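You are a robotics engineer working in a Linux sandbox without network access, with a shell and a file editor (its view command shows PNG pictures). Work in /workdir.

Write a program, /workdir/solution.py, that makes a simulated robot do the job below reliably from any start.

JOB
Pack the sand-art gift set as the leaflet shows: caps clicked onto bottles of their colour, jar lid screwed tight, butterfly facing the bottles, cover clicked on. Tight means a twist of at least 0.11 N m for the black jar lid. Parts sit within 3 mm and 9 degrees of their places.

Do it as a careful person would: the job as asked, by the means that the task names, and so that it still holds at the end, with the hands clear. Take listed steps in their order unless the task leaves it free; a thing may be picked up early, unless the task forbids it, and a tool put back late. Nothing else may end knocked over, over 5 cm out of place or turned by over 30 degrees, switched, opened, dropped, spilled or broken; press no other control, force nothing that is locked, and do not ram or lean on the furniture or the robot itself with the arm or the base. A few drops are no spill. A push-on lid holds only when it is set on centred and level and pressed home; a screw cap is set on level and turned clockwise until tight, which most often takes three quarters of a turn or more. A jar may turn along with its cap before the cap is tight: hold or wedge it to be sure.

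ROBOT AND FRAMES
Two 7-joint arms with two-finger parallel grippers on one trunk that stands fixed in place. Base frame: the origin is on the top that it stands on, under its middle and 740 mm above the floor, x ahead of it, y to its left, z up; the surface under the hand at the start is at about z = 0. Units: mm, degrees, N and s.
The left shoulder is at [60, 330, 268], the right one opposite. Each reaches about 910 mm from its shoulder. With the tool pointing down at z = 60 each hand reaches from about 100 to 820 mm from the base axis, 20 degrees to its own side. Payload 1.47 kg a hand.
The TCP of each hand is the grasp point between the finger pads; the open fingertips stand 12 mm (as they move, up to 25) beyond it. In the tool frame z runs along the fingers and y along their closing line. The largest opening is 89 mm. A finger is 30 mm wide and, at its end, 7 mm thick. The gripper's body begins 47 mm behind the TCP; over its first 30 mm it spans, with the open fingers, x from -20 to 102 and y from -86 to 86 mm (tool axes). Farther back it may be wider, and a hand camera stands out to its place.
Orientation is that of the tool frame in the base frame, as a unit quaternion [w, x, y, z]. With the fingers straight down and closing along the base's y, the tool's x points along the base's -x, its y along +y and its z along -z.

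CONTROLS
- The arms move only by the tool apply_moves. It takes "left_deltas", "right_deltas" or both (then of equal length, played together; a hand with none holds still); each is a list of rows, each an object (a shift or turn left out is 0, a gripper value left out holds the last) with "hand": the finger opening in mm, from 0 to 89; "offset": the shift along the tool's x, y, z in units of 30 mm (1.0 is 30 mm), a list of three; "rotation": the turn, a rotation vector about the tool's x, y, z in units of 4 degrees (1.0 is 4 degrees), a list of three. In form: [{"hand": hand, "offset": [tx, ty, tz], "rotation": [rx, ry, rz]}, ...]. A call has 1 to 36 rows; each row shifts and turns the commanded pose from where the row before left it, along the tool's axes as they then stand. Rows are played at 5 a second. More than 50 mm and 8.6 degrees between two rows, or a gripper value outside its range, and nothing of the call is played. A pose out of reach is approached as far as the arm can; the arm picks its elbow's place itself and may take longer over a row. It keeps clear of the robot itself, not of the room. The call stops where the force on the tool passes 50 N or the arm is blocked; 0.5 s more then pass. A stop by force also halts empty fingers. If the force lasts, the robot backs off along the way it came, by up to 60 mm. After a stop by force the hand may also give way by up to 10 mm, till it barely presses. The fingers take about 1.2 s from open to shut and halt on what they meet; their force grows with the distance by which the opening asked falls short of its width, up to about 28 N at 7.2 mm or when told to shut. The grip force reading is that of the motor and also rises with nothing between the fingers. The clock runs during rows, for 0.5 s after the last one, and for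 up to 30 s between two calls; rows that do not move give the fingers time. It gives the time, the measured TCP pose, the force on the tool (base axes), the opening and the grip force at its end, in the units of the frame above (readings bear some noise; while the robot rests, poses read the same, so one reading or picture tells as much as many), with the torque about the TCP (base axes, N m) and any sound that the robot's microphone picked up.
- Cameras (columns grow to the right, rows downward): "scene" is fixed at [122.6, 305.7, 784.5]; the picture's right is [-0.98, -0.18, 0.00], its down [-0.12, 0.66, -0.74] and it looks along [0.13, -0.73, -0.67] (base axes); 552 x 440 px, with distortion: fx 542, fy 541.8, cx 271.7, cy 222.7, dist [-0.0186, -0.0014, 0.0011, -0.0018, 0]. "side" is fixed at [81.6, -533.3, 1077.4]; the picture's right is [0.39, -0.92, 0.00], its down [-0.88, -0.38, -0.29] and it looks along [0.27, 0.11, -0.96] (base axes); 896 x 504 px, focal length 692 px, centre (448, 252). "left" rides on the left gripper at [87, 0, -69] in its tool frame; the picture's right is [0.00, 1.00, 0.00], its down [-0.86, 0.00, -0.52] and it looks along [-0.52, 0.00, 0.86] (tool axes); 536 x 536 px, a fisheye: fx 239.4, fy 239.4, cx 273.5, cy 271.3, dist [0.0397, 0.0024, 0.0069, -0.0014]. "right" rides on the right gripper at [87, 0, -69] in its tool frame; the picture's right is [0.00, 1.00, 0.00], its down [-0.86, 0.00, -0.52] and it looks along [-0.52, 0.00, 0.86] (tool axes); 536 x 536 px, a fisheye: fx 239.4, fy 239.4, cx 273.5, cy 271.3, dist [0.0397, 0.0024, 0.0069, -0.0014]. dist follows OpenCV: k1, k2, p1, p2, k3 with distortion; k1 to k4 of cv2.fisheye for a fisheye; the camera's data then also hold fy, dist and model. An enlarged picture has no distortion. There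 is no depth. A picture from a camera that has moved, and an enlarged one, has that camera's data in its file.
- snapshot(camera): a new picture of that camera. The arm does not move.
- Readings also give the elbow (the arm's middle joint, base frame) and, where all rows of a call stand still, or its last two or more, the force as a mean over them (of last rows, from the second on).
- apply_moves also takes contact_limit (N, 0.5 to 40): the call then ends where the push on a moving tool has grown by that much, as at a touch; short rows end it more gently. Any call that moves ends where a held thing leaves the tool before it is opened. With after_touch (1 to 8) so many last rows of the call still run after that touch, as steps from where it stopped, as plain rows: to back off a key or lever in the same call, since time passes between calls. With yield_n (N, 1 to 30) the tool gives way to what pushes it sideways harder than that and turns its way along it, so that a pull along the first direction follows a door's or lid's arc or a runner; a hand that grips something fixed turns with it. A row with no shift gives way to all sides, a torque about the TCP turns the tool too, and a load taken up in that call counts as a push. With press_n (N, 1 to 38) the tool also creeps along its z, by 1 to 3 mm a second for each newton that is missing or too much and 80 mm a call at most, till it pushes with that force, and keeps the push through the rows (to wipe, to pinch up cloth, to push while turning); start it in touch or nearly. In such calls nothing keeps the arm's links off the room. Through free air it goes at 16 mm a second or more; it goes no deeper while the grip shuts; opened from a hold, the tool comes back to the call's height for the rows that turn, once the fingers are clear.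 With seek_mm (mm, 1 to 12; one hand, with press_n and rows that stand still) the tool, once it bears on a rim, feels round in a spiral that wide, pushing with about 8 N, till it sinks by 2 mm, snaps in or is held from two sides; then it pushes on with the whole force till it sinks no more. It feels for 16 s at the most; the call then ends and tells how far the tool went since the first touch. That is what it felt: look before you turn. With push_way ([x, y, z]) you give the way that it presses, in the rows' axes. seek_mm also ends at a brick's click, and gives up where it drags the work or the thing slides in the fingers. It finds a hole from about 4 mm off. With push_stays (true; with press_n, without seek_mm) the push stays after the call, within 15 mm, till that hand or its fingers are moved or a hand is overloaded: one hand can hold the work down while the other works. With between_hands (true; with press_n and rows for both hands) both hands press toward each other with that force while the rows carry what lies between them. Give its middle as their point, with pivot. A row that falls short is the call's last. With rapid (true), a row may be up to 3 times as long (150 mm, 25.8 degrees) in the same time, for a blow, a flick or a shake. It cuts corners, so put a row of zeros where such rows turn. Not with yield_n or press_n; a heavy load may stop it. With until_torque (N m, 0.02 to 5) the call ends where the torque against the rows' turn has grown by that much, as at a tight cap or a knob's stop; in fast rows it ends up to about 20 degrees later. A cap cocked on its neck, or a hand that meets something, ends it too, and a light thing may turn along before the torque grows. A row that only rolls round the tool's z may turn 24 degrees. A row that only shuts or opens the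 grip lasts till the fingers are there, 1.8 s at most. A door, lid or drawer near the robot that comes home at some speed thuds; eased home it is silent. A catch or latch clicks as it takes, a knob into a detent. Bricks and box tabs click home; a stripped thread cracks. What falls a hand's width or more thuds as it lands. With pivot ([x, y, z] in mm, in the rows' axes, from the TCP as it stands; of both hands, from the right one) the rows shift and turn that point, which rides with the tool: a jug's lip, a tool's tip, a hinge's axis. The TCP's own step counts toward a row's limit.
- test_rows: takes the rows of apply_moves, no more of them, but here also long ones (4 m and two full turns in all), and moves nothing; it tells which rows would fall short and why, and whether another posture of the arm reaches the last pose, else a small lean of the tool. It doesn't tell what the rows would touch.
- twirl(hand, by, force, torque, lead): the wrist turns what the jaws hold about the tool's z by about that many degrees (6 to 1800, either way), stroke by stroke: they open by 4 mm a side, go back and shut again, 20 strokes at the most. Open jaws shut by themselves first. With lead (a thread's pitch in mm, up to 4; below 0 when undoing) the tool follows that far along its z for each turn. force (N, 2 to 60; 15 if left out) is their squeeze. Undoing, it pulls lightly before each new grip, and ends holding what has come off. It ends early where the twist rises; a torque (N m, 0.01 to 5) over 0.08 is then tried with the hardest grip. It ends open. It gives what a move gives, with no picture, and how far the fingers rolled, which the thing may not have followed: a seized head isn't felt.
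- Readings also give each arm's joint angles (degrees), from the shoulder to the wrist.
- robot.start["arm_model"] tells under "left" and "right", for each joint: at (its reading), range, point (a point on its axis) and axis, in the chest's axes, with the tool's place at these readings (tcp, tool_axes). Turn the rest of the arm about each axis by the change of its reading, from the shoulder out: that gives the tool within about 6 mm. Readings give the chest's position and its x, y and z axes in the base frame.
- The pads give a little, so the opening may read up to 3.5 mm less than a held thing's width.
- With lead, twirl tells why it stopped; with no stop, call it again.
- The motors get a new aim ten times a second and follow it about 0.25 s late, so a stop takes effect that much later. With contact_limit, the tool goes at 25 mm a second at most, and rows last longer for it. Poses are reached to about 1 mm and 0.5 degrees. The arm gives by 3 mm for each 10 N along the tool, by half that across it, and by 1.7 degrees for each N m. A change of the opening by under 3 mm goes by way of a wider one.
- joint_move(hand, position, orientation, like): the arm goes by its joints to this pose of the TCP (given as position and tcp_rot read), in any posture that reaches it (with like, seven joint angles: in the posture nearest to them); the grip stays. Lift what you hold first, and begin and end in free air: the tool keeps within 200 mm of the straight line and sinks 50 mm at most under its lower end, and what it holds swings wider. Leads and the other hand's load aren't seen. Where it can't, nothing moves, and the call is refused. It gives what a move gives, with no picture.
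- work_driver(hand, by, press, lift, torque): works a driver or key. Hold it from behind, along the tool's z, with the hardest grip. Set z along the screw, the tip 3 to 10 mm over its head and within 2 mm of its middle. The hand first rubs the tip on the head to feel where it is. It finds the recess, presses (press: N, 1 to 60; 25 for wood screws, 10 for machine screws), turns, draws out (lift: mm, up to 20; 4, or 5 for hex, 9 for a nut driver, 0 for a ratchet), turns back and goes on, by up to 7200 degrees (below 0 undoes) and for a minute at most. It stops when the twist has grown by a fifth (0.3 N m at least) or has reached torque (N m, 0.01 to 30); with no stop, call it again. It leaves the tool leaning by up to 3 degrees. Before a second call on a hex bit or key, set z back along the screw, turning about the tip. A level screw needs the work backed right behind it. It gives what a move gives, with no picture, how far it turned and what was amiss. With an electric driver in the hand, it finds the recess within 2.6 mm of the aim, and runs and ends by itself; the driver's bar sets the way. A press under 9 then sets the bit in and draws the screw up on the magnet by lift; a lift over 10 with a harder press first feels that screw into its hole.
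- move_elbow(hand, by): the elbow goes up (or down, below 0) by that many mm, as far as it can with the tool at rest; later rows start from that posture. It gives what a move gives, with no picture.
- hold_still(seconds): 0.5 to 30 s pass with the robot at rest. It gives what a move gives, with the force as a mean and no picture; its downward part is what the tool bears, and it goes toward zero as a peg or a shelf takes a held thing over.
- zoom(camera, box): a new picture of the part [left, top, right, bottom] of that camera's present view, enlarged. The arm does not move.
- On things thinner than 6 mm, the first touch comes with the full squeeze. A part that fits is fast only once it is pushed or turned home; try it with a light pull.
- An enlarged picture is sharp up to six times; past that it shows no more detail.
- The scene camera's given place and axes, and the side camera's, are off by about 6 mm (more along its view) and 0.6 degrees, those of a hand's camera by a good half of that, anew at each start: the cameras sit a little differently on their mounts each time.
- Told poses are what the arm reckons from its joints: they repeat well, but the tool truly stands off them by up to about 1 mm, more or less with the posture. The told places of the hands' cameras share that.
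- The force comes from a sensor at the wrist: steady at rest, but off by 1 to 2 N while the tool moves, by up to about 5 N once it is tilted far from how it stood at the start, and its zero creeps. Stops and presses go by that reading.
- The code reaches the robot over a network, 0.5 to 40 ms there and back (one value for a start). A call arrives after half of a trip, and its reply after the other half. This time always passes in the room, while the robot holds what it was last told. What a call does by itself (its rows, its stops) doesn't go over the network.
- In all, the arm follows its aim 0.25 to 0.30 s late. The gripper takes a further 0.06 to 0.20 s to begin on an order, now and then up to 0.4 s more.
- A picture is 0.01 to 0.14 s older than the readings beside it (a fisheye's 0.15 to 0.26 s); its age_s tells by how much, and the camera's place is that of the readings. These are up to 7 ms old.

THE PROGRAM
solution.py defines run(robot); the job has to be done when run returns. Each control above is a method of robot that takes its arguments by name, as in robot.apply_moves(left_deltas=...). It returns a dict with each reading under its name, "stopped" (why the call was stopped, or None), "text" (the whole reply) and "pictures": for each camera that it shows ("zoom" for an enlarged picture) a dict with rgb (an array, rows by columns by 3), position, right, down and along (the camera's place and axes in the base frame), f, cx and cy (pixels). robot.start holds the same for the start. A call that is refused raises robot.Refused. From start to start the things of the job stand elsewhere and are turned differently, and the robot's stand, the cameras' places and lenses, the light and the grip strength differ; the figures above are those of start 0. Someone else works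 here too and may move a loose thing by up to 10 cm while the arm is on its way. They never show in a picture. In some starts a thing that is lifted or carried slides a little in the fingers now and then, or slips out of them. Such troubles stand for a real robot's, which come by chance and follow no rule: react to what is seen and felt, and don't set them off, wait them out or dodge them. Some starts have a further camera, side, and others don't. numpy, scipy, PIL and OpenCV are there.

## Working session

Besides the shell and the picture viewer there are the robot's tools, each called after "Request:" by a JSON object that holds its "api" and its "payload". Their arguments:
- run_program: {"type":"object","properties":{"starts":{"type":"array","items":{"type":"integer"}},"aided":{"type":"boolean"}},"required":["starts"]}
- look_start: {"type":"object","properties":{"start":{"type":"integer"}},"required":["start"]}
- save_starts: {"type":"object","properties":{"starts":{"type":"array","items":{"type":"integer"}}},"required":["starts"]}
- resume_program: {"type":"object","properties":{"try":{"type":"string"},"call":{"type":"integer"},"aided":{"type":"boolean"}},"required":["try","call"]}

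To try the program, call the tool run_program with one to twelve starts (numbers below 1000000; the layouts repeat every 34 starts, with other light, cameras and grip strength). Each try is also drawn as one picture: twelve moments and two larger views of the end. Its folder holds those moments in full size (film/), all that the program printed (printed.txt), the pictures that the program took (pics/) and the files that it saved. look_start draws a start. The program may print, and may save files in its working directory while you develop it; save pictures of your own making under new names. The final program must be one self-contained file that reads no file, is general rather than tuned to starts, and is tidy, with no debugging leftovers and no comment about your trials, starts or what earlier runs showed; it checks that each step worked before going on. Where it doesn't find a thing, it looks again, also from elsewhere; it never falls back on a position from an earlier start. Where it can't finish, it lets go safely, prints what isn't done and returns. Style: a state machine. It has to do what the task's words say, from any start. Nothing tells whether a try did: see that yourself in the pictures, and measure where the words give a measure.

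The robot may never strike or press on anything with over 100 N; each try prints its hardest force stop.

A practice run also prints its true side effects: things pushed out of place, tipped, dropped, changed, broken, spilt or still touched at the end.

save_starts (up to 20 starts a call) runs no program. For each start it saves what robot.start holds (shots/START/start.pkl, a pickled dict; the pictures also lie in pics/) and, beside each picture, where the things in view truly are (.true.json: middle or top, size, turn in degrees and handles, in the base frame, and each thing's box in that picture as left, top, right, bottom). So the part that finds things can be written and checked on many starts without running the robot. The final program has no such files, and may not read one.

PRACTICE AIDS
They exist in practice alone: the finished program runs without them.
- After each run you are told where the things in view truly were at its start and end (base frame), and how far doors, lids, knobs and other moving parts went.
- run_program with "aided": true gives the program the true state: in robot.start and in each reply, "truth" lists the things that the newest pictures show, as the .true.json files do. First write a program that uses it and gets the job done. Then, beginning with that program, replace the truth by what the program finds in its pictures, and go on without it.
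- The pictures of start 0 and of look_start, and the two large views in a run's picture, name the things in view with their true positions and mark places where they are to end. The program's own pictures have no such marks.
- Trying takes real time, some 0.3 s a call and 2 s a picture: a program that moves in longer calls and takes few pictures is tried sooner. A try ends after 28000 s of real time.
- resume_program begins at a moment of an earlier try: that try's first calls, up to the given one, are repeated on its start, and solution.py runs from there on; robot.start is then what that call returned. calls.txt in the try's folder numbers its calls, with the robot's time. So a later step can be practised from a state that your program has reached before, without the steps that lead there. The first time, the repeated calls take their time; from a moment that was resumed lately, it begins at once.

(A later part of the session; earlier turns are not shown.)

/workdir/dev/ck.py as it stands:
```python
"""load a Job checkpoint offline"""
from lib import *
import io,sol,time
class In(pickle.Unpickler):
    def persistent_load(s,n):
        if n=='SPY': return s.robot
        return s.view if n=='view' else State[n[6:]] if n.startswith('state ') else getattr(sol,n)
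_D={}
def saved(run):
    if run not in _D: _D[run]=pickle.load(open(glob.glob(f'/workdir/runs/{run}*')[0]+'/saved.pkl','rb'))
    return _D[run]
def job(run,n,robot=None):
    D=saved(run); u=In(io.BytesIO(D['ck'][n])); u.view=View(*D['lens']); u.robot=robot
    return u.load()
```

```bash
cd /workdir/dev; cat q8.py | head -60; cat q9.py; cat e15b.py
```

```text
from ck import *
out=pickle.load(open('/workdir/runs/035_start145/rows.pkl','rb'))
ok=np.array(['no clear posture' not in o[4] for o in out]); print(ok.mean())
zs=np.arange(0,330,10.); foot=SHOULDERS['right']*[1,1,0]; A=foot+zs[:,None]*UP
G={}
for w,p,R,q,t in out:
    c=hand_balls(w); P=Pose(p,R); pts=P.at(c[:,:3]); d=np.linalg.norm(pts[:,None]-A,axis=2)-c[:,3:]
    groups=dict(finger=(c[:,2]>-15)&(c[:,3]<8),knuckle=(c[:,2]<=-15)&(c[:,2]>-70)&(np.abs(c[:,0])<10),palm=(c[:,2]<-50)&(c[:,0]>-20)&(c[:,0]<30)&(c[:,2]>-130),knob=c[:,0]<-40,cam=c[:,0]>45,wrist=c[:,2]<-150)
    for k,m in groups.items(): G.setdefault(k,[]).append(d[m].min(0))
    arm=body_balls('right',np.array(q),c)[0][0]
    for l in (4,5): G.setdefault(f'link{l}',[]).append((np.linalg.norm(arm[BALL_LINKS==l][:,None]-A,axis=2)-BALL_RADII[BALL_LINKS==l][:,None]).min(0))
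G={k:np.array(v) for k,v in G.items()}; bad=np.zeros(len(ok),bool)
print('z     ',zs[::2])
for k,v in G.items():
    env=v[ok].min(0); hit=(v<env).any(1); print(f'{k:8}',env[::2].round(),hit[~ok].sum()); bad|=hit
print('explained',bad[~ok].sum(),'of',(~ok).sum())
pickle.dump((G,ok),open('/tmp/G.pkl','wb'))
for i in np.nonzero(~ok&~bad)[0][:25]:
    w,p,R,q,t=out[i]; print(np.round(q),(np.array(p)-foot).round(),{k:(round((v[i]-v[ok].min(0)).min()),int(zs[(v[i]-v[ok].min(0)).argmin()])) for k,v in G.items() if (v[i]-v[ok].min(0)).min()<8})
from ck import *
from scipy.optimize import minimize
out=pickle.load(open('/workdir/runs/035_start145/rows.pkl','rb'))
foot=SHOULDERS['right']*[1,1,0]
out=[o for o in out if o[1][1]<-215 ]
ok=np.array(['no clear posture' not in o[4] for o in out]); print(len(ok),ok.mean())
W=np.array([o[0] for o in out],float); p=np.array([o[1] for o in out])-foot; R=np.array([o[2] for o in out]); tip=fingertip(W); n=len(W)
def parts(x):
    col=x[:20].reshape(5,4); f=x[20:26].reshape(2,3); b=x[26:].reshape(-1,4)
    pts=[];r=[]
    for a,d,c in f:
        for s in(-1,1): pts.append(np.column_stack([0*W,s*(W/2+a),tip-d])); r.append(c)
    for bx,by,bz,c in b:
        for s in(-1,1): pts.append(np.tile([bx,s*by,bz],(n,1))); r.append(c)
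    pts=np.stack(pts,1); P=p[:,None]+pts@R.transpose(0,2,1)
    return np.linalg.norm(P[:,:,None]-col[:,:3],axis=3)-np.array(r)[:,None]-col[:,3]
x0=np.array([0,0,20,65, 0,0,70,68, 0,0,125,60, 0,0,190,58, 0,0,260,62,  4,10,18, 6,35,18, 0,40,-50,28, 0,0,-90,48, 88,0,-82,25, 0,0,-150,42.])
def loss(x,t):
    d=parts(x).reshape(n,-1); g=-t*np.log(np.exp(-d/t).sum(1))
    return np.logaddexp(0,np.where(ok,-g,g)/t).clip(0,8).sum()+(((x-x0)/15)**2).sum()*0.5
x=x0
for t in (3,1.5,1.):
    x=minimize(loss,x,args=(t,),method='L-BFGS-B',options=dict(maxiter=80)).x
    d=parts(x); g=d.reshape(n,-1).min(1); print(t,((g>0)!=ok).sum(),'false ok',np.sort(g[~ok&(g>0)]).round(),'false no',np.sort(g[ok&(g<0)]).round())
print(x[:20].reshape(5,4).round(),x[20:26].reshape(2,3).round(),x[26:].reshape(-1,4).round(),sep='\n')
k=d.reshape(n,-1).argmin(1)[~ok]; print(np.bincount(k,minlength=60).reshape(-1,5))
for i in np.nonzero(~ok&(g>3))[0]: print(p[i].round(),np.round(out[i][3]),g[i].round(),out[i][4][40:100])
NEAR=[(48, [72.91, -168.45, 124.64], [[0.431375, 0.341634, 0.834986], [0.307607, -0.925765, 0.219858], [0.848112, 0.162006, -0.50444]], [116.9, -30.9, 37.7, 173.6, -25.3, 75.9, 134.0]), (48, [220.98, -307.99, 121.86], [[0.541738, 0.619381, -0.568231], [0.839757, -0.369505, 0.397838], [0.03645, -0.6927, -0.720305]], [-6.8, -14.9, -7.0, 155.1, 13.5, 81.5, -78.0]), (48, [123.32, -269.18, 101.44], [[-0.357634, -0.811261, -0.462551], [-0.436753, 0.583104, -0.685008], [0.825436, -0.042961, -0.562859]], [106.8, -13.0, -56.4, 158.2, -10.1, 85.9, -170.0]), (48, [95.8, -240.2, 52.63], [[0.295514, 0.716847, 0.631508], [0.808042, 0.165089, -0.565521], [-0.509647, 0.677404, -0.530456]], [45.4, 3.4, 69.2, 164.2, -22.6, 72.7, 50.0]), (48, [144.8, -424.93, 116.8], [[-0.97109, 0.238506, 0.009974], [0.23776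, 0.962628, 0.129681], [0.021329, 0.128303, -0.991506]], [-88.0, -87.1, 36.2, 179.8, 37.0, 94.8, 106.0]), (48, [62.32, -222.83, 114.04], [[-0.424365, 0.898509, 0.112228], [0.820656, 0.434021, -0.371685], [-0.382672, -0.06563, -0.92155]], [71.8, -57.9, 29.4, 174.2, 15.9, 82.8, -38.0]), (48, [153.6, -509.79, 35.02], [[0.23285, -0.967829, 0.09533], [-0.801859, -0.1356, 0.581924], [-0.550276, -0.211942, -0.807636]], [-83.9, 1.4, 7.9, 154.6, 15.7, 58.8, -10.0]), (48, [275.22, -330.02, 32.91], [[0.986458, 0.150648, -0.064857], [0.150237, -0.988587, -0.011197], [-0.065804, 0.001301, -0.997832]], [19.0, -23.9, -25.9, 176.0, -21.8, 31.3, 6.0]), (48, [67.99, -426.98, 114.52], [[-0.856047, -0.516897, -0.000623], [-0.448837, 0.742731, 0.496887], [-0.256377, 0.425639, -0.867815]], [-67.2, -46.4, -23.1, 171.3, -11.3, 83.1, 74.0]), (48, [175.57, -249.83, 95.88], [[0.968199, -0.246425, 0.043203], [-0.191678, -0.841618, -0.504914], [0.160784, 0.480576, -0.862088]], [43.5, -38.6, 20.6, 172.6, -5.8, 68.9, 74.0]), (48, [114.99, -154.65, 69.17], [[0.94326, 0.331885, -0.010652], [0.32968, -0.939858, -0.089317], [-0.039655, 0.080737, -0.995946]], [54.6, -45.8, 27.8, 178.9, 24.2, 51.4, 38.0]), (48, [155.46, -395.37, 91.63], [[0.343697, -0.930332, -0.127888], [-0.875909, -0.366695, 0.313558], [-0.338609, 0.00425, -0.940918]], [-28.8, -57.0, -25.5, 178.9, -12.5, 74.2, 34.0]), (48, [236.96, -163.92, 52.33], [[0.346934, 0.586779, 0.731661], [0.931996, -0.303008, -0.198921], [0.104976, 0.750918, -0.651999]], [39.3, -15.7, 42.2, 173.6, -63.3, 44.2, 70.0]), (48, [56.1, -448.89, 123.51], [[0.788649, -0.384128, 0.480082], [-0.614837, -0.496384, 0.612844], [0.002895, -0.778491, -0.627649]], [-79.3, -17.0, -35.8, 157.3, 4.6, 85.9, -74.0]), (48, [215.61, -415.29, 38.73], [[0.465718, 0.883639, -0.04785], [0.875466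, -0.452173, 0.170582], [0.129096, -0.121334, -0.984181]], [-12.6, -35.2, -34.4, 179.8, -20.5, 41.1, -86.0]), (48, [77.92, -238.29, 35.39], [[0.606495, 0.764951, -0.216825], [0.447085, -0.553619, -0.702581], [-0.657479, 0.329173, -0.677766]], [25.0, -1.9, 50.7, 163.7, 3.4, 64.9, 26.0]), (48, [160.47, -417.91, 54.59], [[-0.788574, 0.614457, 0.024368], [0.533355, 0.663692, 0.524448], [0.306078, 0.426563, -0.851093]], [-46.0, -25.4, -21.4, 173.3, 7.0, 58.7, 150.0]), (48, [88.4, -169.11, 59.98], [[0.789058, 0.5675, -0.235225], [0.573903, -0.817558, -0.047279], [-0.219141, -0.09769, -0.97079]], [104.4, -64.3, -62.9, 179.7, -47.4, 64.7, 62.0]), (48, [136.19, -440.62, 121.37], [[0.640969, 0.76326, -0.081203], [0.726605, -0.56926, 0.384693], [0.247395, -0.305579, -0.919466]], [-41.1, -48.0, -25.5, 169.7, -10.1, 77.6, -102.0]), (48, [125.04, -418.92, 100.37], [[-0.710523, -0.612523, -0.346371], [-0.700272, 0.663839, 0.262559], [0.069111, 0.429108, -0.900605]], [-25.3, -47.0, -24.2, 173.2, -18.2, 78.8, 106.0]), (48, [225.57, -314.83, 38.26], [[-0.992628, -0.016584, -0.120063], [-0.013868, 0.999629, -0.023422], [0.120407, -0.021584, -0.99249]], [41.9, -49.9, -57.0, 179.6, -52.4, 56.3, -142.0]), (48, [179.38, -434.24, 125.55], [[0.519126, -0.204555, -0.829859], [-0.189245, -0.974348, 0.121787], [-0.833483, 0.093824, -0.54452]], [-81.2, -0.7, 58.8, 145.8, -11.5, 90.6, -2.0]), (48, [105.39, -208.0, 41.18], [[0.718884, -0.494901, -0.488138], [-0.694988, -0.497554, -0.519067], [0.014012, 0.712399, -0.701634]], [-36.4, 30.0, 85.6, 158.4, -20.7, 69.3, 122.0]), (48, [64.74, -183.51, 62.87], [[-0.613678, 0.540052, 0.575971], [0.088338, 0.77187, -0.629614], [-0.784599, -0.3355, -0.521386]], [85.8, 10.3, 27.2, 149.9, -19.7, 79.8, -26.0]), (48, [189.8, -388.07, 79.31], [[-0.188765, 0.978164, -0.086961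], [0.965118, 0.201147, 0.16759], [0.181423, -0.052292, -0.982014]], [5.8, -76.3, -56.7, 179.4, -46.4, 80.9, -98.0]), (48, [175.52, -303.7, 102.47], [[-0.96166, 0.268988, -0.053436], [0.254271, 0.80153, -0.541199], [-0.102746, -0.534037, -0.839195]], [48.5, -45.2, 1.5, 176.0, -17.5, 77.7, -106.0]), (48, [177.77, -331.26, 116.57], [[0.807363, 0.228543, -0.543998], [0.261779, -0.96498, -0.016891], [-0.528807, -0.12877, -0.838917]], [1.8, -32.8, -1.2, 165.9, -1.1, 79.8, -14.0]), (48, [98.55, -220.16, 68.08], [[0.336963, -0.866575, -0.368107], [-0.782999, -0.040809, -0.620683], [0.522846, 0.497375, -0.692279]], [57.7, -6.8, 6.5, 160.1, 4.2, 72.8, 138.0]), (48, [45.54, -442.5, 46.67], [[0.814713, 0.378629, -0.439184], [0.573196, -0.640386, 0.511225], [-0.087683, -0.668241, -0.73876]], [-62.1, -10.9, -9.0, 168.0, -17.4, 64.5, -90.0]), (48, [221.26, -387.33, 91.26], [[0.22287, -0.974363, 0.030745], [-0.973897, -0.223934, -0.03711], [0.043044, -0.021672, -0.998838]], [29.8, -104.0, -63.2, 179.8, -66.0, 103.6, 106.0]), (48, [91.38, -102.32, 112.91], [[0.963569, -0.248227, -0.099592], [-0.211761, -0.935497, 0.282848], [-0.163378, -0.251453, -0.95398]], [116.6, -95.7, -66.2, 179.6, -68.3, 78.5, 130.0]), (48, [129.18, -399.27, 92.63], [[-0.682867, 0.463094, -0.56501], [0.384113, 0.885475, 0.261518], [0.621409, -0.038446, -0.782542]], [-5.9, -30.1, -30.2, 167.8, -16.5, 79.2, -170.0]), (48, [279.15, -248.68, 46.37], [[-0.993593, 0.102742, -0.047089], [0.103845, 0.994359, -0.021601], [0.044604, -0.026353, -0.998657]], [38.1, -23.6, -22.8, 173.0, -17.2, 33.2, -142.0]), (48, [210.69, -216.96, 90.13], [[-0.957013, 0.286247, -0.046785], [0.289681, 0.951376, -0.104734], [0.01453, -0.113785, -0.993399]], [19.7, -48.2, 26.6, 175.9, 19.6, 56.7, -138.0]), (48, [62.94, -225.47, 102.76], [[0.726075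, -0.686596, 0.037433], [-0.660023, -0.711173, -0.242079], [0.192832, 0.151061, -0.969534]], [62.1, -79.0, 39.4, 180.0, 31.0, 90.5, 106.0]), (48, [130.78, -543.76, 40.78], [[-0.71727, -0.545621, -0.433385], [-0.695593, 0.597212, 0.399359], [0.040924, 0.587908, -0.807892]], [-29.6, 5.2, -31.6, 149.0, -9.7, 61.3, 82.0]), (48, [36.03, -113.94, 82.11], [[0.977487, -0.210863, 0.007525], [-0.210812, -0.977501, -0.007081], [0.008849, 0.005336, -0.999947]], [74.3, -43.4, 30.5, 175.6, 27.6, 47.6, 90.0]), (48, [155.28, -370.84, 76.53], [[-0.104427, -0.993225, 0.050988], [-0.798872, 0.114308, 0.59054], [-0.592367, 0.020935, -0.805396]], [-51.2, -38.9, -17.0, 178.4, 8.9, 70.7, 30.0]), (48, [169.07, -241.51, 74.5], [[-0.655583, 0.183953, -0.732375], [0.302846, 0.952507, -0.031847], [0.691734, -0.242675, -0.680157]], [2.1, -5.5, 17.4, 157.4, 14.0, 74.4, -154.0]), (48, [176.12, -266.85, 95.29], [[0.827653, -0.487364, -0.278329], [-0.387598, -0.855008, 0.344571], [-0.405905, -0.177305, -0.896551]], [-15.4, -55.0, 13.9, 179.5, 29.2, 77.8, 6.0]), (48, [151.58, -236.84, 70.07], [[0.883271, -0.468177, 0.025341], [-0.333639, -0.665583, -0.667596], [0.32942, 0.581213, -0.744093]], [59.5, -14.3, 11.4, 165.0, -13.0, 69.0, 106.0]), (48, [27.83, -133.14, 66.49], [[-0.997919, -0.062282, -0.016661], [-0.061891, 0.997816, -0.023083], [0.018063, -0.022003, -0.999595]], [77.5, -44.9, 31.7, 179.1, 32.1, 47.2, -106.0]), (48, [126.49, -122.35, 53.02], [[-0.742749, -0.623583, 0.243863], [-0.573878, 0.405244, -0.711647], [0.344947, -0.668522, -0.658855]], [60.9, 13.2, 27.0, 141.5, -20.8, 75.8, -122.0]), (48, [218.67, -403.77, 39.67], [[0.896027, 0.442322, -0.038559], [0.420423, -0.817319, 0.393998], [0.142759, -0.369244, -0.918302]], [-33.5, -21.7, -8.9, 173.8, 17.2, 46.4, -82.0]), (48, [128.76, -545.73, 51.19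], [[0.313259, 0.948404, -0.048964], [0.949559, -0.312028, 0.031238], [0.014348, -0.05628, -0.998312]], [-51.4, -27.9, -26.1, 174.1, -24.3, 36.3, -126.0]), (48, [55.54, -434.98, 68.72], [[0.552337, -0.387006, 0.738343], [-0.810855, -0.454995, 0.368095], [0.193488, -0.802001, -0.565116]], [-99.1, -4.3, -33.9, 163.1, 16.0, 74.4, -94.0]), (48, [84.15, -174.12, 103.02], [[0.962184, 0.264888, 0.063539], [0.268277, -0.961913, -0.052455], [0.047224, 0.067518, -0.9966]], [117.3, -77.1, -40.3, 179.7, -42.1, 81.6, 102.0]), (48, [82.74, -121.57, 51.31], [[-0.87249, 0.410302, -0.265357], [0.466337, 0.861366, -0.201443], [0.145917, -0.299503, -0.942871]], [54.7, -18.6, 21.3, 166.7, 24.3, 49.5, -98.0]), (48, [137.02, -231.53, 113.63], [[0.154021, -0.978229, -0.13909], [-0.980178, -0.133517, -0.146368], [0.12461, 0.158877, -0.979403]], [26.5, -70.6, 28.9, 177.9, 24.8, 83.5, 110.0]), (48, [150.38, -263.95, 49.57], [[-0.416063, -0.294239, -0.860416], [-0.458914, 0.884811, -0.080669], [0.785041, 0.361294, -0.503167]], [43.5, 12.0, -25.9, 152.8, 14.0, 77.0, 154.0]), (48, [202.41, -402.74, 45.8], [[-0.685253, 0.727893, -0.024513], [0.71108, 0.675943, 0.193561], [0.157461, 0.115207, -0.980782]], [4.6, -66.7, -70.3, 179.5, -57.9, 68.0, -134.0]), (48, [220.56, -468.34, 93.15], [[-0.481608, 0.565363, -0.66964], [0.561581, 0.785692, 0.259452], [0.672815, -0.251103, -0.695893]], [-28.8, 3.8, -3.3, 141.5, -7.8, 80.1, -166.0]), (48, [56.97, -224.23, 56.47], [[-0.856555, 0.515601, -0.021673], [0.411841, 0.657666, -0.630763], [-0.310968, -0.549209, -0.775673]], [65.0, -16.2, 26.9, 167.2, 8.1, 67.0, -66.0]), (48, [167.62, -351.47, 59.89], [[-0.556785, -0.744749, -0.367885], [-0.64229, 0.666842, -0.37787], [0.526739, 0.025897, -0.849633]], [7.9, -33.8, 12.6, 177.9, -8.8, 63.7, 154.0]), (48, [159.92, -194.68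, 117.07], [[-0.820816, -0.451879, 0.349381], [-0.560992, 0.752845, -0.344256], [-0.107467, -0.478571, -0.871448]], [70.2, -45.3, 15.8, 173.3, -13.7, 68.6, -126.0]), (48, [177.32, -482.42, 83.04], [[-0.319019, 0.947735, -0.005114], [0.947703, 0.319052, 0.008105], [0.009313, -0.002261, -0.999954]], [-33.1, -53.5, -29.3, 179.8, -28.9, 54.2, -142.0]), (48, [124.09, -218.7, 46.84], [[0.371063, -0.928232, -0.02641], [-0.866248, -0.335758, -0.369974], [0.334555, 0.160161, -0.928667]], [49.6, -35.0, 27.3, 178.1, 11.3, 55.8, 130.0]), (48, [42.37, -488.99, 61.0], [[0.518857, 0.852164, -0.067853], [0.854805, -0.516279, 0.052575], [0.009771, -0.08528, -0.996309]], [-42.9, -101.8, -74.0, 179.8, -74.5, 106.8, -102.0]), (48, [43.0, -480.9, 48.88], [[0.312831, 0.64513, -0.697097], [0.949731, -0.221874, 0.220871], [-0.012177, -0.73115, -0.682108]], [-44.8, -7.5, -12.4, 166.9, -32.5, 64.6, -102.0]), (48, [125.4, -137.22, 53.57], [[-0.8802, 0.473236, -0.036001], [0.474294, 0.87983, -0.030734], [0.01713, -0.044127, -0.998879]], [53.5, -36.2, 25.3, 178.5, 25.5, 40.1, -98.0]), (48, [65.18, -445.67, 88.79], [[-0.041155, -0.923495, -0.381397], [-0.99915, 0.038944, 0.013517], [0.00237, 0.381629, -0.924312]], [-1.7, -102.3, -58.9, 179.3, -59.2, 125.1, 90.0]), (48, [110.62, -434.95, 124.57], [[-0.790613, -0.452772, -0.412223], [-0.550174, 0.82079, 0.153665], [0.268773, 0.348284, -0.898031]], [-17.7, -54.6, -27.6, 171.1, -26.1, 88.6, 126.0]), (48, [164.69, -419.91, 65.99], [[-0.943046, -0.328312, -0.053621], [-0.332467, 0.924644, 0.185742], [-0.011401, 0.192991, -0.981134]], [-5.2, -83.7, -67.3, 179.4, -56.9, 88.1, 154.0]), (48, [191.22, -388.92, 123.05], [[-0.580248, -0.813394, 0.041266], [-0.518427, 0.329802, -0.788964], [0.628129, -0.479188, -0.613053]], [60.8, -46.2, -15.6, 178.9, -40.6, 94.2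, -166.0]), (48, [126.57, -248.61, 122.93], [[-0.36257, 0.817877, -0.446788], [0.920321, 0.389735, -0.033406], [0.146807, -0.423301, -0.894016]], [4.5, -57.2, 24.8, 173.1, 24.7, 90.1, -106.0]), (48, [40.5, -194.56, 66.38], [[-0.958912, -0.179817, 0.219< truncated 218917 characters >29.36, 85.32], [[0.55286, -0.322708, -0.768248], [-0.523784, -0.851634, -0.0192], [-0.64807, 0.413011, -0.639864]], [-12.7, 5.7, -20.1, 144.2, -24.9, 76.0, 14.0]), (32, [93.47, -208.19, 100.26], [[-0.952579, 0.260126, -0.157887], [0.302547, 0.865136, -0.400005], [0.032542, -0.428805, -0.902811]], [48.2, -42.0, 26.9, 170.4, 16.6, 75.5, -106.0]), (32, [267.12, -459.71, 48.6], [[0.67638, -0.7332, -0.070198], [-0.647647, -0.637423, 0.417428], [-0.350803, -0.236877, -0.905995]], [-25.2, -6.3, -18.5, 157.3, 16.8, 50.3, -10.0]), (32, [243.49, -248.92, 91.09], [[0.907248, 0.338461, -0.249691], [0.393799, -0.892075, 0.221638], [-0.147728, -0.299409, -0.942619]], [-0.8, -33.3, 11.1, 169.8, 24.5, 58.8, -30.0]), (32, [120.61, -145.49, 75.68], [[-0.976785, 0.03071, 0.212008], [0.017041, 0.997674, -0.066005], [-0.213542, -0.06086, -0.975036]], [89.7, -44.9, -9.1, 179.8, -25.2, 50.0, -78.0]), (32, [221.41, -439.74, 106.25], [[0.22033, -0.754376, -0.618362], [-0.659631, -0.582239, 0.475273], [-0.718569, 0.303174, -0.625894]], [-12.1, 5.7, -23.8, 139.5, 2.8, 86.6, 22.0]), (32, [187.55, -244.14, 129.33], [[0.968544, 0.138517, -0.206725], [0.203811, -0.918209, 0.339638], [-0.142771, -0.371088, -0.917557]], [-7.1, -63.9, 10.6, 177.4, 28.9, 81.9, -22.0]), (32, [80.19, -506.19, 79.13], [[0.267785, -0.96338, 0.013761], [-0.963477, -0.267783, 0.002084], [0.001677, -0.013816, -0.999903]], [-44.0, -80.8, -60.1, 179.6, -59.4, 80.6, 30.0]), (32, [188.51, -281.33, 45.0], [[0.332446, -0.938325, -0.095001], [-0.894341, -0.281671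, -0.347585], [0.299389, 0.200517, -0.932823]], [51.8, -36.4, -19.3, 179.8, -28.9, 56.5, 130.0]), (32, [146.87, -451.13, 60.45], [[-0.38141, -0.92389, -0.030866], [-0.914956, 0.372539, 0.155148], [-0.131841, 0.087416, -0.987409]], [-19.8, -70.7, -61.4, 179.8, -53.3, 75.7, 90.0]), (32, [155.34, -250.89, 102.45], [[0.657086, 0.698582, 0.283232], [0.744483, -0.542461, -0.389206], [-0.11825, 0.466603, -0.876526]], [96.4, -61.0, -20.4, 179.8, -34.1, 86.8, 50.0]), (32, [200.89, -374.58, 94.07], [[-0.63466, 0.719619, -0.281699], [0.766824, 0.63164, -0.114067], [0.095848, -0.288408, -0.952698]], [13.2, -48.7, -22.9, 174.8, -24.9, 70.9, -118.0]), (32, [159.94, -260.76, 116.05], [[-0.160987, -0.949534, -0.269201], [-0.919342, 0.243491, -0.309068], [0.359018, 0.197732, -0.912145]], [19.5, -48.3, 23.9, 171.1, 11.0, 78.9, 130.0]), (32, [40.0, -488.67, 72.22], [[0.955559, 0.176433, 0.236176], [0.158816, -0.983031, 0.0918], [0.248365, -0.050212, -0.967364]], [-83.1, -54.9, -42.5, 179.8, -25.9, 59.9, -102.0]), (32, [100.66, -429.95, 125.86], [[0.626441, -0.170614, -0.760567], [-0.452215, -0.874303, -0.17634], [-0.63488, 0.454406, -0.624853]], [-5.4, -28.8, -9.5, 168.4, -23.6, 89.6, 22.0]), (32, [78.59, -494.05, 31.29], [[-0.151599, 0.966925, -0.20512], [0.970132, 0.185309, 0.156539], [0.189372, -0.175262, -0.966137]], [-53.2, -29.9, -29.3, 178.0, -34.0, 46.0, -150.0]), (32, [155.17, -167.35, 50.77], [[0.624477, 0.768544, -0.139173], [0.773585, -0.633181, -0.025442], [-0.107675, -0.091774, -0.989941]], [35.1, -36.8, 28.1, 178.1, 31.9, 45.9, -18.0]), (32, [193.44, -262.47, 47.93], [[0.082559, -0.906328, -0.414432], [-0.807469, 0.182899, -0.560841], [0.584105, 0.380943, -0.716732]], [-45.4, -3.6, 86.4, 156.9, -6.6, 66.7, 138.0]), (32, [75.08, -245.88, 120.22], [[0.338955, 0.601134, -0.723704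], [0.824659, -0.560088, -0.078991], [-0.452822, -0.570034, -0.685575]], [9.4, -37.1, 21.2, 170.9, 23.4, 92.1, -46.0]), (32, [130.28, -231.75, 75.75], [[-0.776919, 0.470811, -0.418012], [0.557433, 0.823027, -0.109065], [0.292686, -0.317749, -0.901871]], [15.1, -42.4, 27.4, 175.3, 26.9, 72.1, -130.0]), (32, [147.41, -323.99, 99.94], [[-0.008518, -0.7357, -0.677254], [-0.903356, -0.284771, 0.320707], [-0.428807, 0.614533, -0.662174]], [-9.8, -17.8, -6.3, 164.3, 5.9, 81.5, 62.0]), (32, [252.87, -445.71, 73.89], [[-0.921683, -0.386764, 0.030227], [-0.382751, 0.919287, 0.091722], [-0.063262, 0.072969, -0.995326]], [-17.9, -35.8, -22.9, 174.9, -12.1, 41.1, 130.0]), (32, [240.8, -407.75, 125.5], [[-0.39833, -0.908126, 0.128995], [-0.758995, 0.405299, 0.509568], [-0.515034, 0.10507, -0.850706]], [-29.2, -37.5, -23.5, 167.6, 13.7, 65.7, 62.0]), (32, [262.49, -345.35, 70.9], [[-0.825541, 0.274167, -0.49327], [0.124446, 0.940985, 0.314739], [0.55045, 0.198445, -0.81094]], [-17.1, -4.7, 2.1, 152.7, 11.2, 67.0, 170.0]), (32, [139.21, -530.03, 86.06], [[-0.742801, 0.668924, 0.02807], [0.529223, 0.560958, 0.636592], [0.410086, 0.487716, -0.77069]], [-3.2, -4.2, -74.9, 146.5, 6.2, 73.0, 142.0]), (32, [99.36, -213.86, 125.18], [[-0.760323, 0.639696, -0.112684], [0.648473, 0.75752, -0.075138], [0.037295, -0.130201, -0.990786]], [41.6, -82.4, 25.1, 179.7, 26.1, 90.4, -98.0]), (32, [53.72, -188.27, 75.86], [[0.993085, 0.06549, 0.097432], [0.088874, -0.961655, -0.259464], [0.076703, 0.266329, -0.960826]], [75.5, -48.1, 30.1, 177.3, 19.2, 64.3, 78.0]), (32, [184.55, -481.25, 129.8], [[0.413298, 0.910389, 0.019406], [0.905795, -0.413211, 0.093767], [0.093383, -0.021176, -0.995405]], [-30.0, -56.6, -28.0, 172.1, -20.3, 65.9, -102.0]), (32, [209.23, -138.91, 68.04], [[-0.549045, 0.403074, -0.732176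], [0.791362, 0.532531, -0.300261], [0.268879, -0.744273, -0.611361]], [24.9, 17.2, 14.3, 132.7, 10.3, 81.2, -98.0]), (32, [152.27, -408.78, 51.37], [[-0.215028, -0.499849, -0.838996], [-0.975857, 0.14366, 0.164516], [0.038297, 0.854115, -0.518672]], [-2.6, 11.0, -18.9, 151.9, -7.0, 75.7, 86.0]), (32, [138.0, -364.85, 108.86], [[-0.678176, 0.070648, -0.731496], [0.447193, 0.829543, -0.33448], [0.583177, -0.553956, -0.594169]], [2.4, -16.5, 8.2, 164.0, -10.1, 84.7, -146.0]), (32, [148.57, -232.11, 127.43], [[0.707059, 0.702522, -0.080815], [0.701664, -0.711186, -0.043383], [-0.087952, -0.02603, -0.995785]], [30.7, -78.6, 16.9, 180.0, 17.1, 83.9, -14.0]), (32, [63.21, -226.31, 74.92], [[-0.887661, -0.052566, 0.457487], [-0.232914, 0.908268, -0.347563], [-0.397251, -0.415074, -0.818478]], [86.2, -40.5, 41.5, 175.4, 9.4, 69.9, -82.0]), (32, [120.09, -469.05, 103.81], [[0.289677, 0.54162, -0.789135], [0.883013, -0.469344, 0.002005], [-0.36929, -0.697398, -0.614216]], [-8.2, -11.4, -21.9, 159.0, -26.0, 82.0, -74.0]), (32, [209.98, -326.06, 84.83], [[0.092113, -0.760936, -0.642255], [-0.871317, 0.250619, -0.421896], [0.481997, 0.59847, -0.639932]], [30.4, -1.8, -11.6, 152.6, -11.6, 78.7, 122.0]), (32, [53.67, -237.59, 119.97], [[-0.622081, -0.493819, 0.607583], [-0.782452, 0.364356, -0.504989], [0.027996, -0.789549, -0.613049]], [85.4, -24.8, 42.9, 163.0, -1.0, 85.6, -114.0]), (32, [134.4, -526.82, 59.21], [[0.540475, -0.749468, -0.38234], [-0.477978, -0.647488, 0.593546], [-0.692404, -0.138046, -0.708181]], [-39.3, 9.4, -24.5, 142.6, -1.8, 73.5, -18.0]), (32, [55.58, -451.39, 107.63], [[0.668508, -0.59339, 0.448314], [-0.7431, -0.508651, 0.434829], [-0.029988, -0.623829, -0.780986]], [-82.1, -33.7, -37.1, 166.4, -2.6, 77.1, -58.0]), (32, [156.63, -237.94, 49.18], [[-0.294758,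 -0.931409, -0.213531], [-0.586786, 0.35279, -0.728849], [0.754188, -0.089537, -0.650525]], [-16.2, 10.2, 74.5, 155.9, -19.1, 72.7, -170.0]), (32, [88.1, -437.56, 87.86], [[0.717566, -0.612992, -0.330667], [-0.634277, -0.771263, 0.053354], [-0.287737, 0.171449, -0.942238]], [-9.9, -84.4, -50.2, 180.0, -50.5, 104.0, 30.0]), (32, [157.0, -331.15, 89.16], [[0.749033, 0.452977, -0.483489], [0.323051, -0.886837, -0.330391], [-0.578436, 0.091282, -0.810604]], [17.2, -32.4, 2.8, 171.9, -7.6, 75.4, -2.0]), (32, [129.3, -428.24, 98.93], [[0.111936, -0.988431, 0.10235], [-0.975241, -0.089502, 0.202222], [-0.190722, -0.122451, -0.973977]], [-26.0, -108.0, -64.1, 179.6, -50.4, 107.5, 62.0]), (32, [144.31, -373.1, 107.28], [[0.088564, 0.839167, -0.536615], [0.687121, 0.338555, 0.642842], [0.721125, -0.425652, -0.546625]], [-44.5, -6.7, 1.7, 157.1, 6.2, 86.3, -146.0]), (32, [193.48, -347.11, 44.46], [[0.772872, 0.558578, -0.301098], [0.40379, -0.798946, -0.445689], [-0.489513, 0.22288, -0.843031]], [21.2, -22.6, -1.2, 174.9, -22.5, 57.2, 6.0]), (32, [79.83, -455.57, 111.66], [[0.701475, 0.038874, 0.711633], [-0.16307, -0.963268, 0.213362], [0.693788, -0.265714, -0.669369]], [-89.5, -38.3, -47.2, 170.8, 3.7, 75.7, -118.0]), (32, [143.64, -385.45, 46.89], [[0.812426, 0.507577, -0.286932], [0.504484, -0.365194, 0.782387], [0.292335, -0.780384, -0.552758]], [-67.7, 5.8, 10.1, 158.2, 10.1, 72.0, -106.0]), (32, [90.67, -438.81, 92.73], [[0.995169, 0.03976, 0.089766], [0.015501, -0.966488, 0.256242], [0.096946, -0.253612, -0.962436]], [-50.8, -79.6, -50.4, 179.7, -37.0, 88.2, -54.0]), (32, [161.45, -288.11, 64.38], [[-0.463077, 0.800775, -0.379894], [0.712126, 0.080976, -0.697366], [-0.527671, -0.593466, -0.607751]], [48.2, -1.9, -1.4, 159.8, -12.1, 74.1, -54.0]), (32, [135.81, -199.18, 113.57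], [[0.192673, 0.73713, 0.647701], [0.947171, 0.032769, -0.31905], [-0.256406, 0.674956, -0.691875]], [79.9, -39.0, 35.3, 173.5, -13.7, 72.0, 26.0]), (32, [28.98, -130.66, 75.44], [[-0.889422, -0.073074, 0.451208], [-0.040914, 0.995903, 0.080639], [-0.455252, 0.053261, -0.888768]], [93.4, -38.2, 37.8, 175.8, -3.8, 47.1, -58.0]), (32, [151.92, -292.43, 38.22], [[0.772154, 0.15984, -0.615003], [-0.135122, -0.904409, -0.404705], [-0.620903, 0.395595, -0.676745]], [-16.3, -1.5, 45.7, 162.7, -2.4, 65.7, 30.0]), (32, [99.32, -470.75, 123.42], [[0.375615, 0.917447, -0.131167], [0.926538, -0.368536, 0.075554], [0.020977, -0.149911, -0.988477]], [-45.3, -69.9, -24.1, 177.1, -26.2, 80.9, -114.0]), (32, [143.25, -86.85, 37.55], [[0.424907, 0.768357, 0.478625], [0.876676, -0.481043, -0.006045], [0.225594, 0.422168, -0.877998]], [62.6, -14.4, 25.1, 170.5, -48.7, 30.7, 70.0]), (32, [118.85, -244.67, 95.22], [[0.14355, -0.960218, -0.239528], [-0.659297, 0.087715, -0.746749], [0.738052, 0.265116, -0.620478]], [42.3, -9.4, 24.5, 158.5, -2.1, 81.4, 154.0]), (32, [309.86, -283.24, 97.58], [[-0.305145, -0.937446, 0.167576], [-0.932563, 0.258511, -0.251988], [0.192904, -0.233168, -0.953111]], [18.3, -35.1, 3.8, 173.1, -23.5, 40.6, 146.0]), (32, [214.93, -347.62, 85.77], [[-0.318976, 0.892375, 0.319252], [0.667089, -0.027885, 0.744456], [0.673236, 0.450433, -0.586399]], [-52.2, -21.6, -15.4, 174.8, 34.1, 70.7, 170.0]), (32, [177.99, -381.92, 65.63], [[0.618523, 0.736113, -0.274895], [0.743982, -0.436061, 0.506302], [0.252824, -0.517676, -0.817368]], [-22.0, -21.7, -22.6, 168.7, 4.1, 64.8, -98.0]), (32, [109.33, -465.47, 127.05], [[-0.91763, -0.319444, -0.236454], [-0.360345, 0.919692, 0.155943], [0.16765, 0.228303, -0.959047]], [-34.1, -58.1, -26.3, 171.8, -25.7, 82.0, 122.0]), (32, [239.99,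 -380.48, 121.04], [[0.985663, -0.156961, 0.061907], [-0.151073, -0.657582, 0.73808], [-0.075141, -0.73685, -0.671867]], [-30.0, -19.8, -23.8, 161.1, 24.5, 75.3, -54.0]), (32, [63.49, -198.53, 77.29], [[-0.672457, 0.412533, -0.614507], [0.642127, 0.738066, -0.207201], [0.36807, -0.533925, -0.761215]], [40.5, -24.3, 12.9, 170.6, 26.7, 71.9, -110.0]), (32, [154.9, -413.86, 40.16], [[0.890855, 0.403709, 0.208318], [0.195456, -0.754561, 0.626446], [0.41009, -0.517356, -0.751112]], [-51.7, -13.8, -26.9, 171.4, 17.2, 58.2, -110.0]), (32, [143.58, -465.14, 38.31], [[0.048247, 0.993839, 0.099781], [0.96683, -0.071553, 0.245195], [0.250824, 0.084642, -0.964325]], [-37.6, -42.8, -51.8, 180.0, -32.0, 48.8, -138.0]), (32, [89.25, -506.95, 125.83], [[-0.06646, 0.867924, 0.492231], [0.963304, -0.072762, 0.258361], [0.260053, 0.491339, -0.831239]], [-83.6, -36.2, -27.0, 166.1, 10.0, 70.2, 162.0]), (32, [103.57, -439.43, 48.2], [[-0.76752, -0.460693, -0.445729], [-0.526665, 0.849586, 0.028779], [0.365427, 0.256838, -0.894705]], [-13.1, -43.8, -38.4, 180.0, -42.8, 70.1, 138.0]), (32, [41.93, -469.79, 84.83], [[0.910508, -0.099722, -0.401285], [0.002683, -0.969037, 0.246901], [-0.413482, -0.225882, -0.882049]], [-51.9, -41.2, -22.0, 174.5, -31.1, 72.8, -46.0]), (32, [147.2, -393.71, 85.93], [[-0.583339, 0.573984, -0.574681], [0.185803, 0.783075, 0.593524], [0.790691, 0.239448, -0.563446]], [19.9, -1.8, -62.6, 154.8, 1.8, 81.6, 166.0]), (32, [204.53, -348.15, 53.33], [[-0.13277, 0.990486, 0.0362], [0.871033, 0.099175, 0.481109], [0.472942, 0.095408, -0.875913]], [2.7, -69.1, -79.5, 179.9, -48.5, 68.6, -106.0]), (32, [193.18, -190.68, 81.49], [[0.958512, 0.254174, -0.129035], [0.256391, -0.966573, 0.00059], [-0.124572, -0.033649, -0.99164]], [20.3, -45.0, 27.6, 175.6, 29.3, 55.8, 6.0]), (32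, [151.85, -326.63, 45.86], [[0.868182, -0.174304, -0.464626], [-0.045474, -0.960288, 0.275279], [-0.494157, -0.217864, -0.841632]], [-12.7, -26.8, -4.1, 177.0, 6.9, 61.6, -14.0]), (32, [157.58, -312.33, 96.0], [[0.824626, -0.044458, -0.563929], [-0.067977, -0.997471, -0.020765], [-0.56158, 0.055458, -0.825562]], [1.4, -32.6, 4.8, 170.0, 4.1, 76.8, 6.0]), (32, [164.09, -329.25, 121.21], [[-0.740715, 0.49313, -0.45625], [0.479606, 0.863706, 0.154888], [0.470446, -0.104093, -0.876268]], [11.5, -48.0, -23.3, 170.7, -8.4, 83.0, -146.0]), (32, [177.09, -278.11, 104.24], [[-0.05965, 0.909698, -0.410963], [0.990127, 0.106237, 0.09145], [0.126851, -0.401451, -0.907054]], [-2.8, -43.9, 13.0, 172.4, 16.6, 75.8, -98.0]), (32, [78.46, -228.77, 48.99], [[-0.861231, -0.044188, 0.506289], [-0.40483, 0.6619, -0.630874], [-0.307235, -0.748289, -0.587937]], [40.0, 3.8, 70.1, 161.4, -18.2, 71.5, -70.0]), (32, [222.19, -319.36, 98.21], [[-0.483031, 0.835277, -0.262667], [0.704876, 0.548905, 0.449281], [0.519453, 0.031869, -0.853905]], [-6.8, -32.4, -16.6, 169.3, 12.0, 66.9, -150.0]), (32, [54.3, -489.99, 87.31], [[0.629984, -0.529972, -0.567671], [-0.748678, -0.608723, -0.262562], [-0.206403, 0.590412, -0.780264]], [16.0, -95.7, -66.0, 179.6, -74.0, 134.0, 58.0]), (32, [42.52, -211.16, 93.4], [[0.541859, 0.839391, -0.042569], [0.829139, -0.542156, -0.136364], [-0.137542, 0.038594, -0.989744]], [140.4, -108.9, -62.4, 179.7, -54.4, 111.9, 86.0]), (32, [188.16, -486.37, 104.99], [[0.50313, -0.529174, 0.683253], [-0.820396, -0.541, 0.185119], [0.27168, -0.653677, -0.706326]], [-76.1, -40.4, -23.6, 178.7, 32.4, 59.3, -62.0]), (32, [104.97, -159.35, 57.63], [[-0.232475, -0.955275, -0.182771], [-0.94934, 0.263726, -0.170886], [0.211444, 0.133785, -0.968191]], [46.8, -33.7, 27.6, 174.1, 26.7, 53.3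, 154.0]), (32, [221.87, -136.73, 81.08], [[-0.92255, -0.344775, -0.173295], [-0.243823, 0.868921, -0.430729], [0.299084, -0.355116, -0.885687]], [65.2, -4.5, -10.2, 148.0, -7.5, 63.8, -138.0]), (32, [62.46, -78.19, 43.62], [[0.556208, -0.525333, -0.64394], [-0.756389, -0.640991, -0.130409], [-0.344252, 0.559603, -0.75388]], [24.1, 2.6, 40.5, 154.6, 37.0, 56.7, 82.0])]
RESUME=('033_start145',517)
def PROBE(J):
    arm=J.arm; sp=J.world.space(); out=[]; last=None
    J.world.go_to(sp.best_posture(Pose((330,-330,160),tool_axes(180,0)),READY)[0])
    for width,p,R,q in NEAR:
        if width!=last: arm.grip(width); last=width
        d=arm.aim.inverse()@Pose(p,R)
        r=J.robot.test_rows(right_deltas=[dict(offset=(d.p/30).tolist(),rotation=(turn_of(d.R)/4).tolist())])
        out.append((width,p,R,q,r['text']))
    pickle.dump(out,open('rows.pkl','wb'))
```

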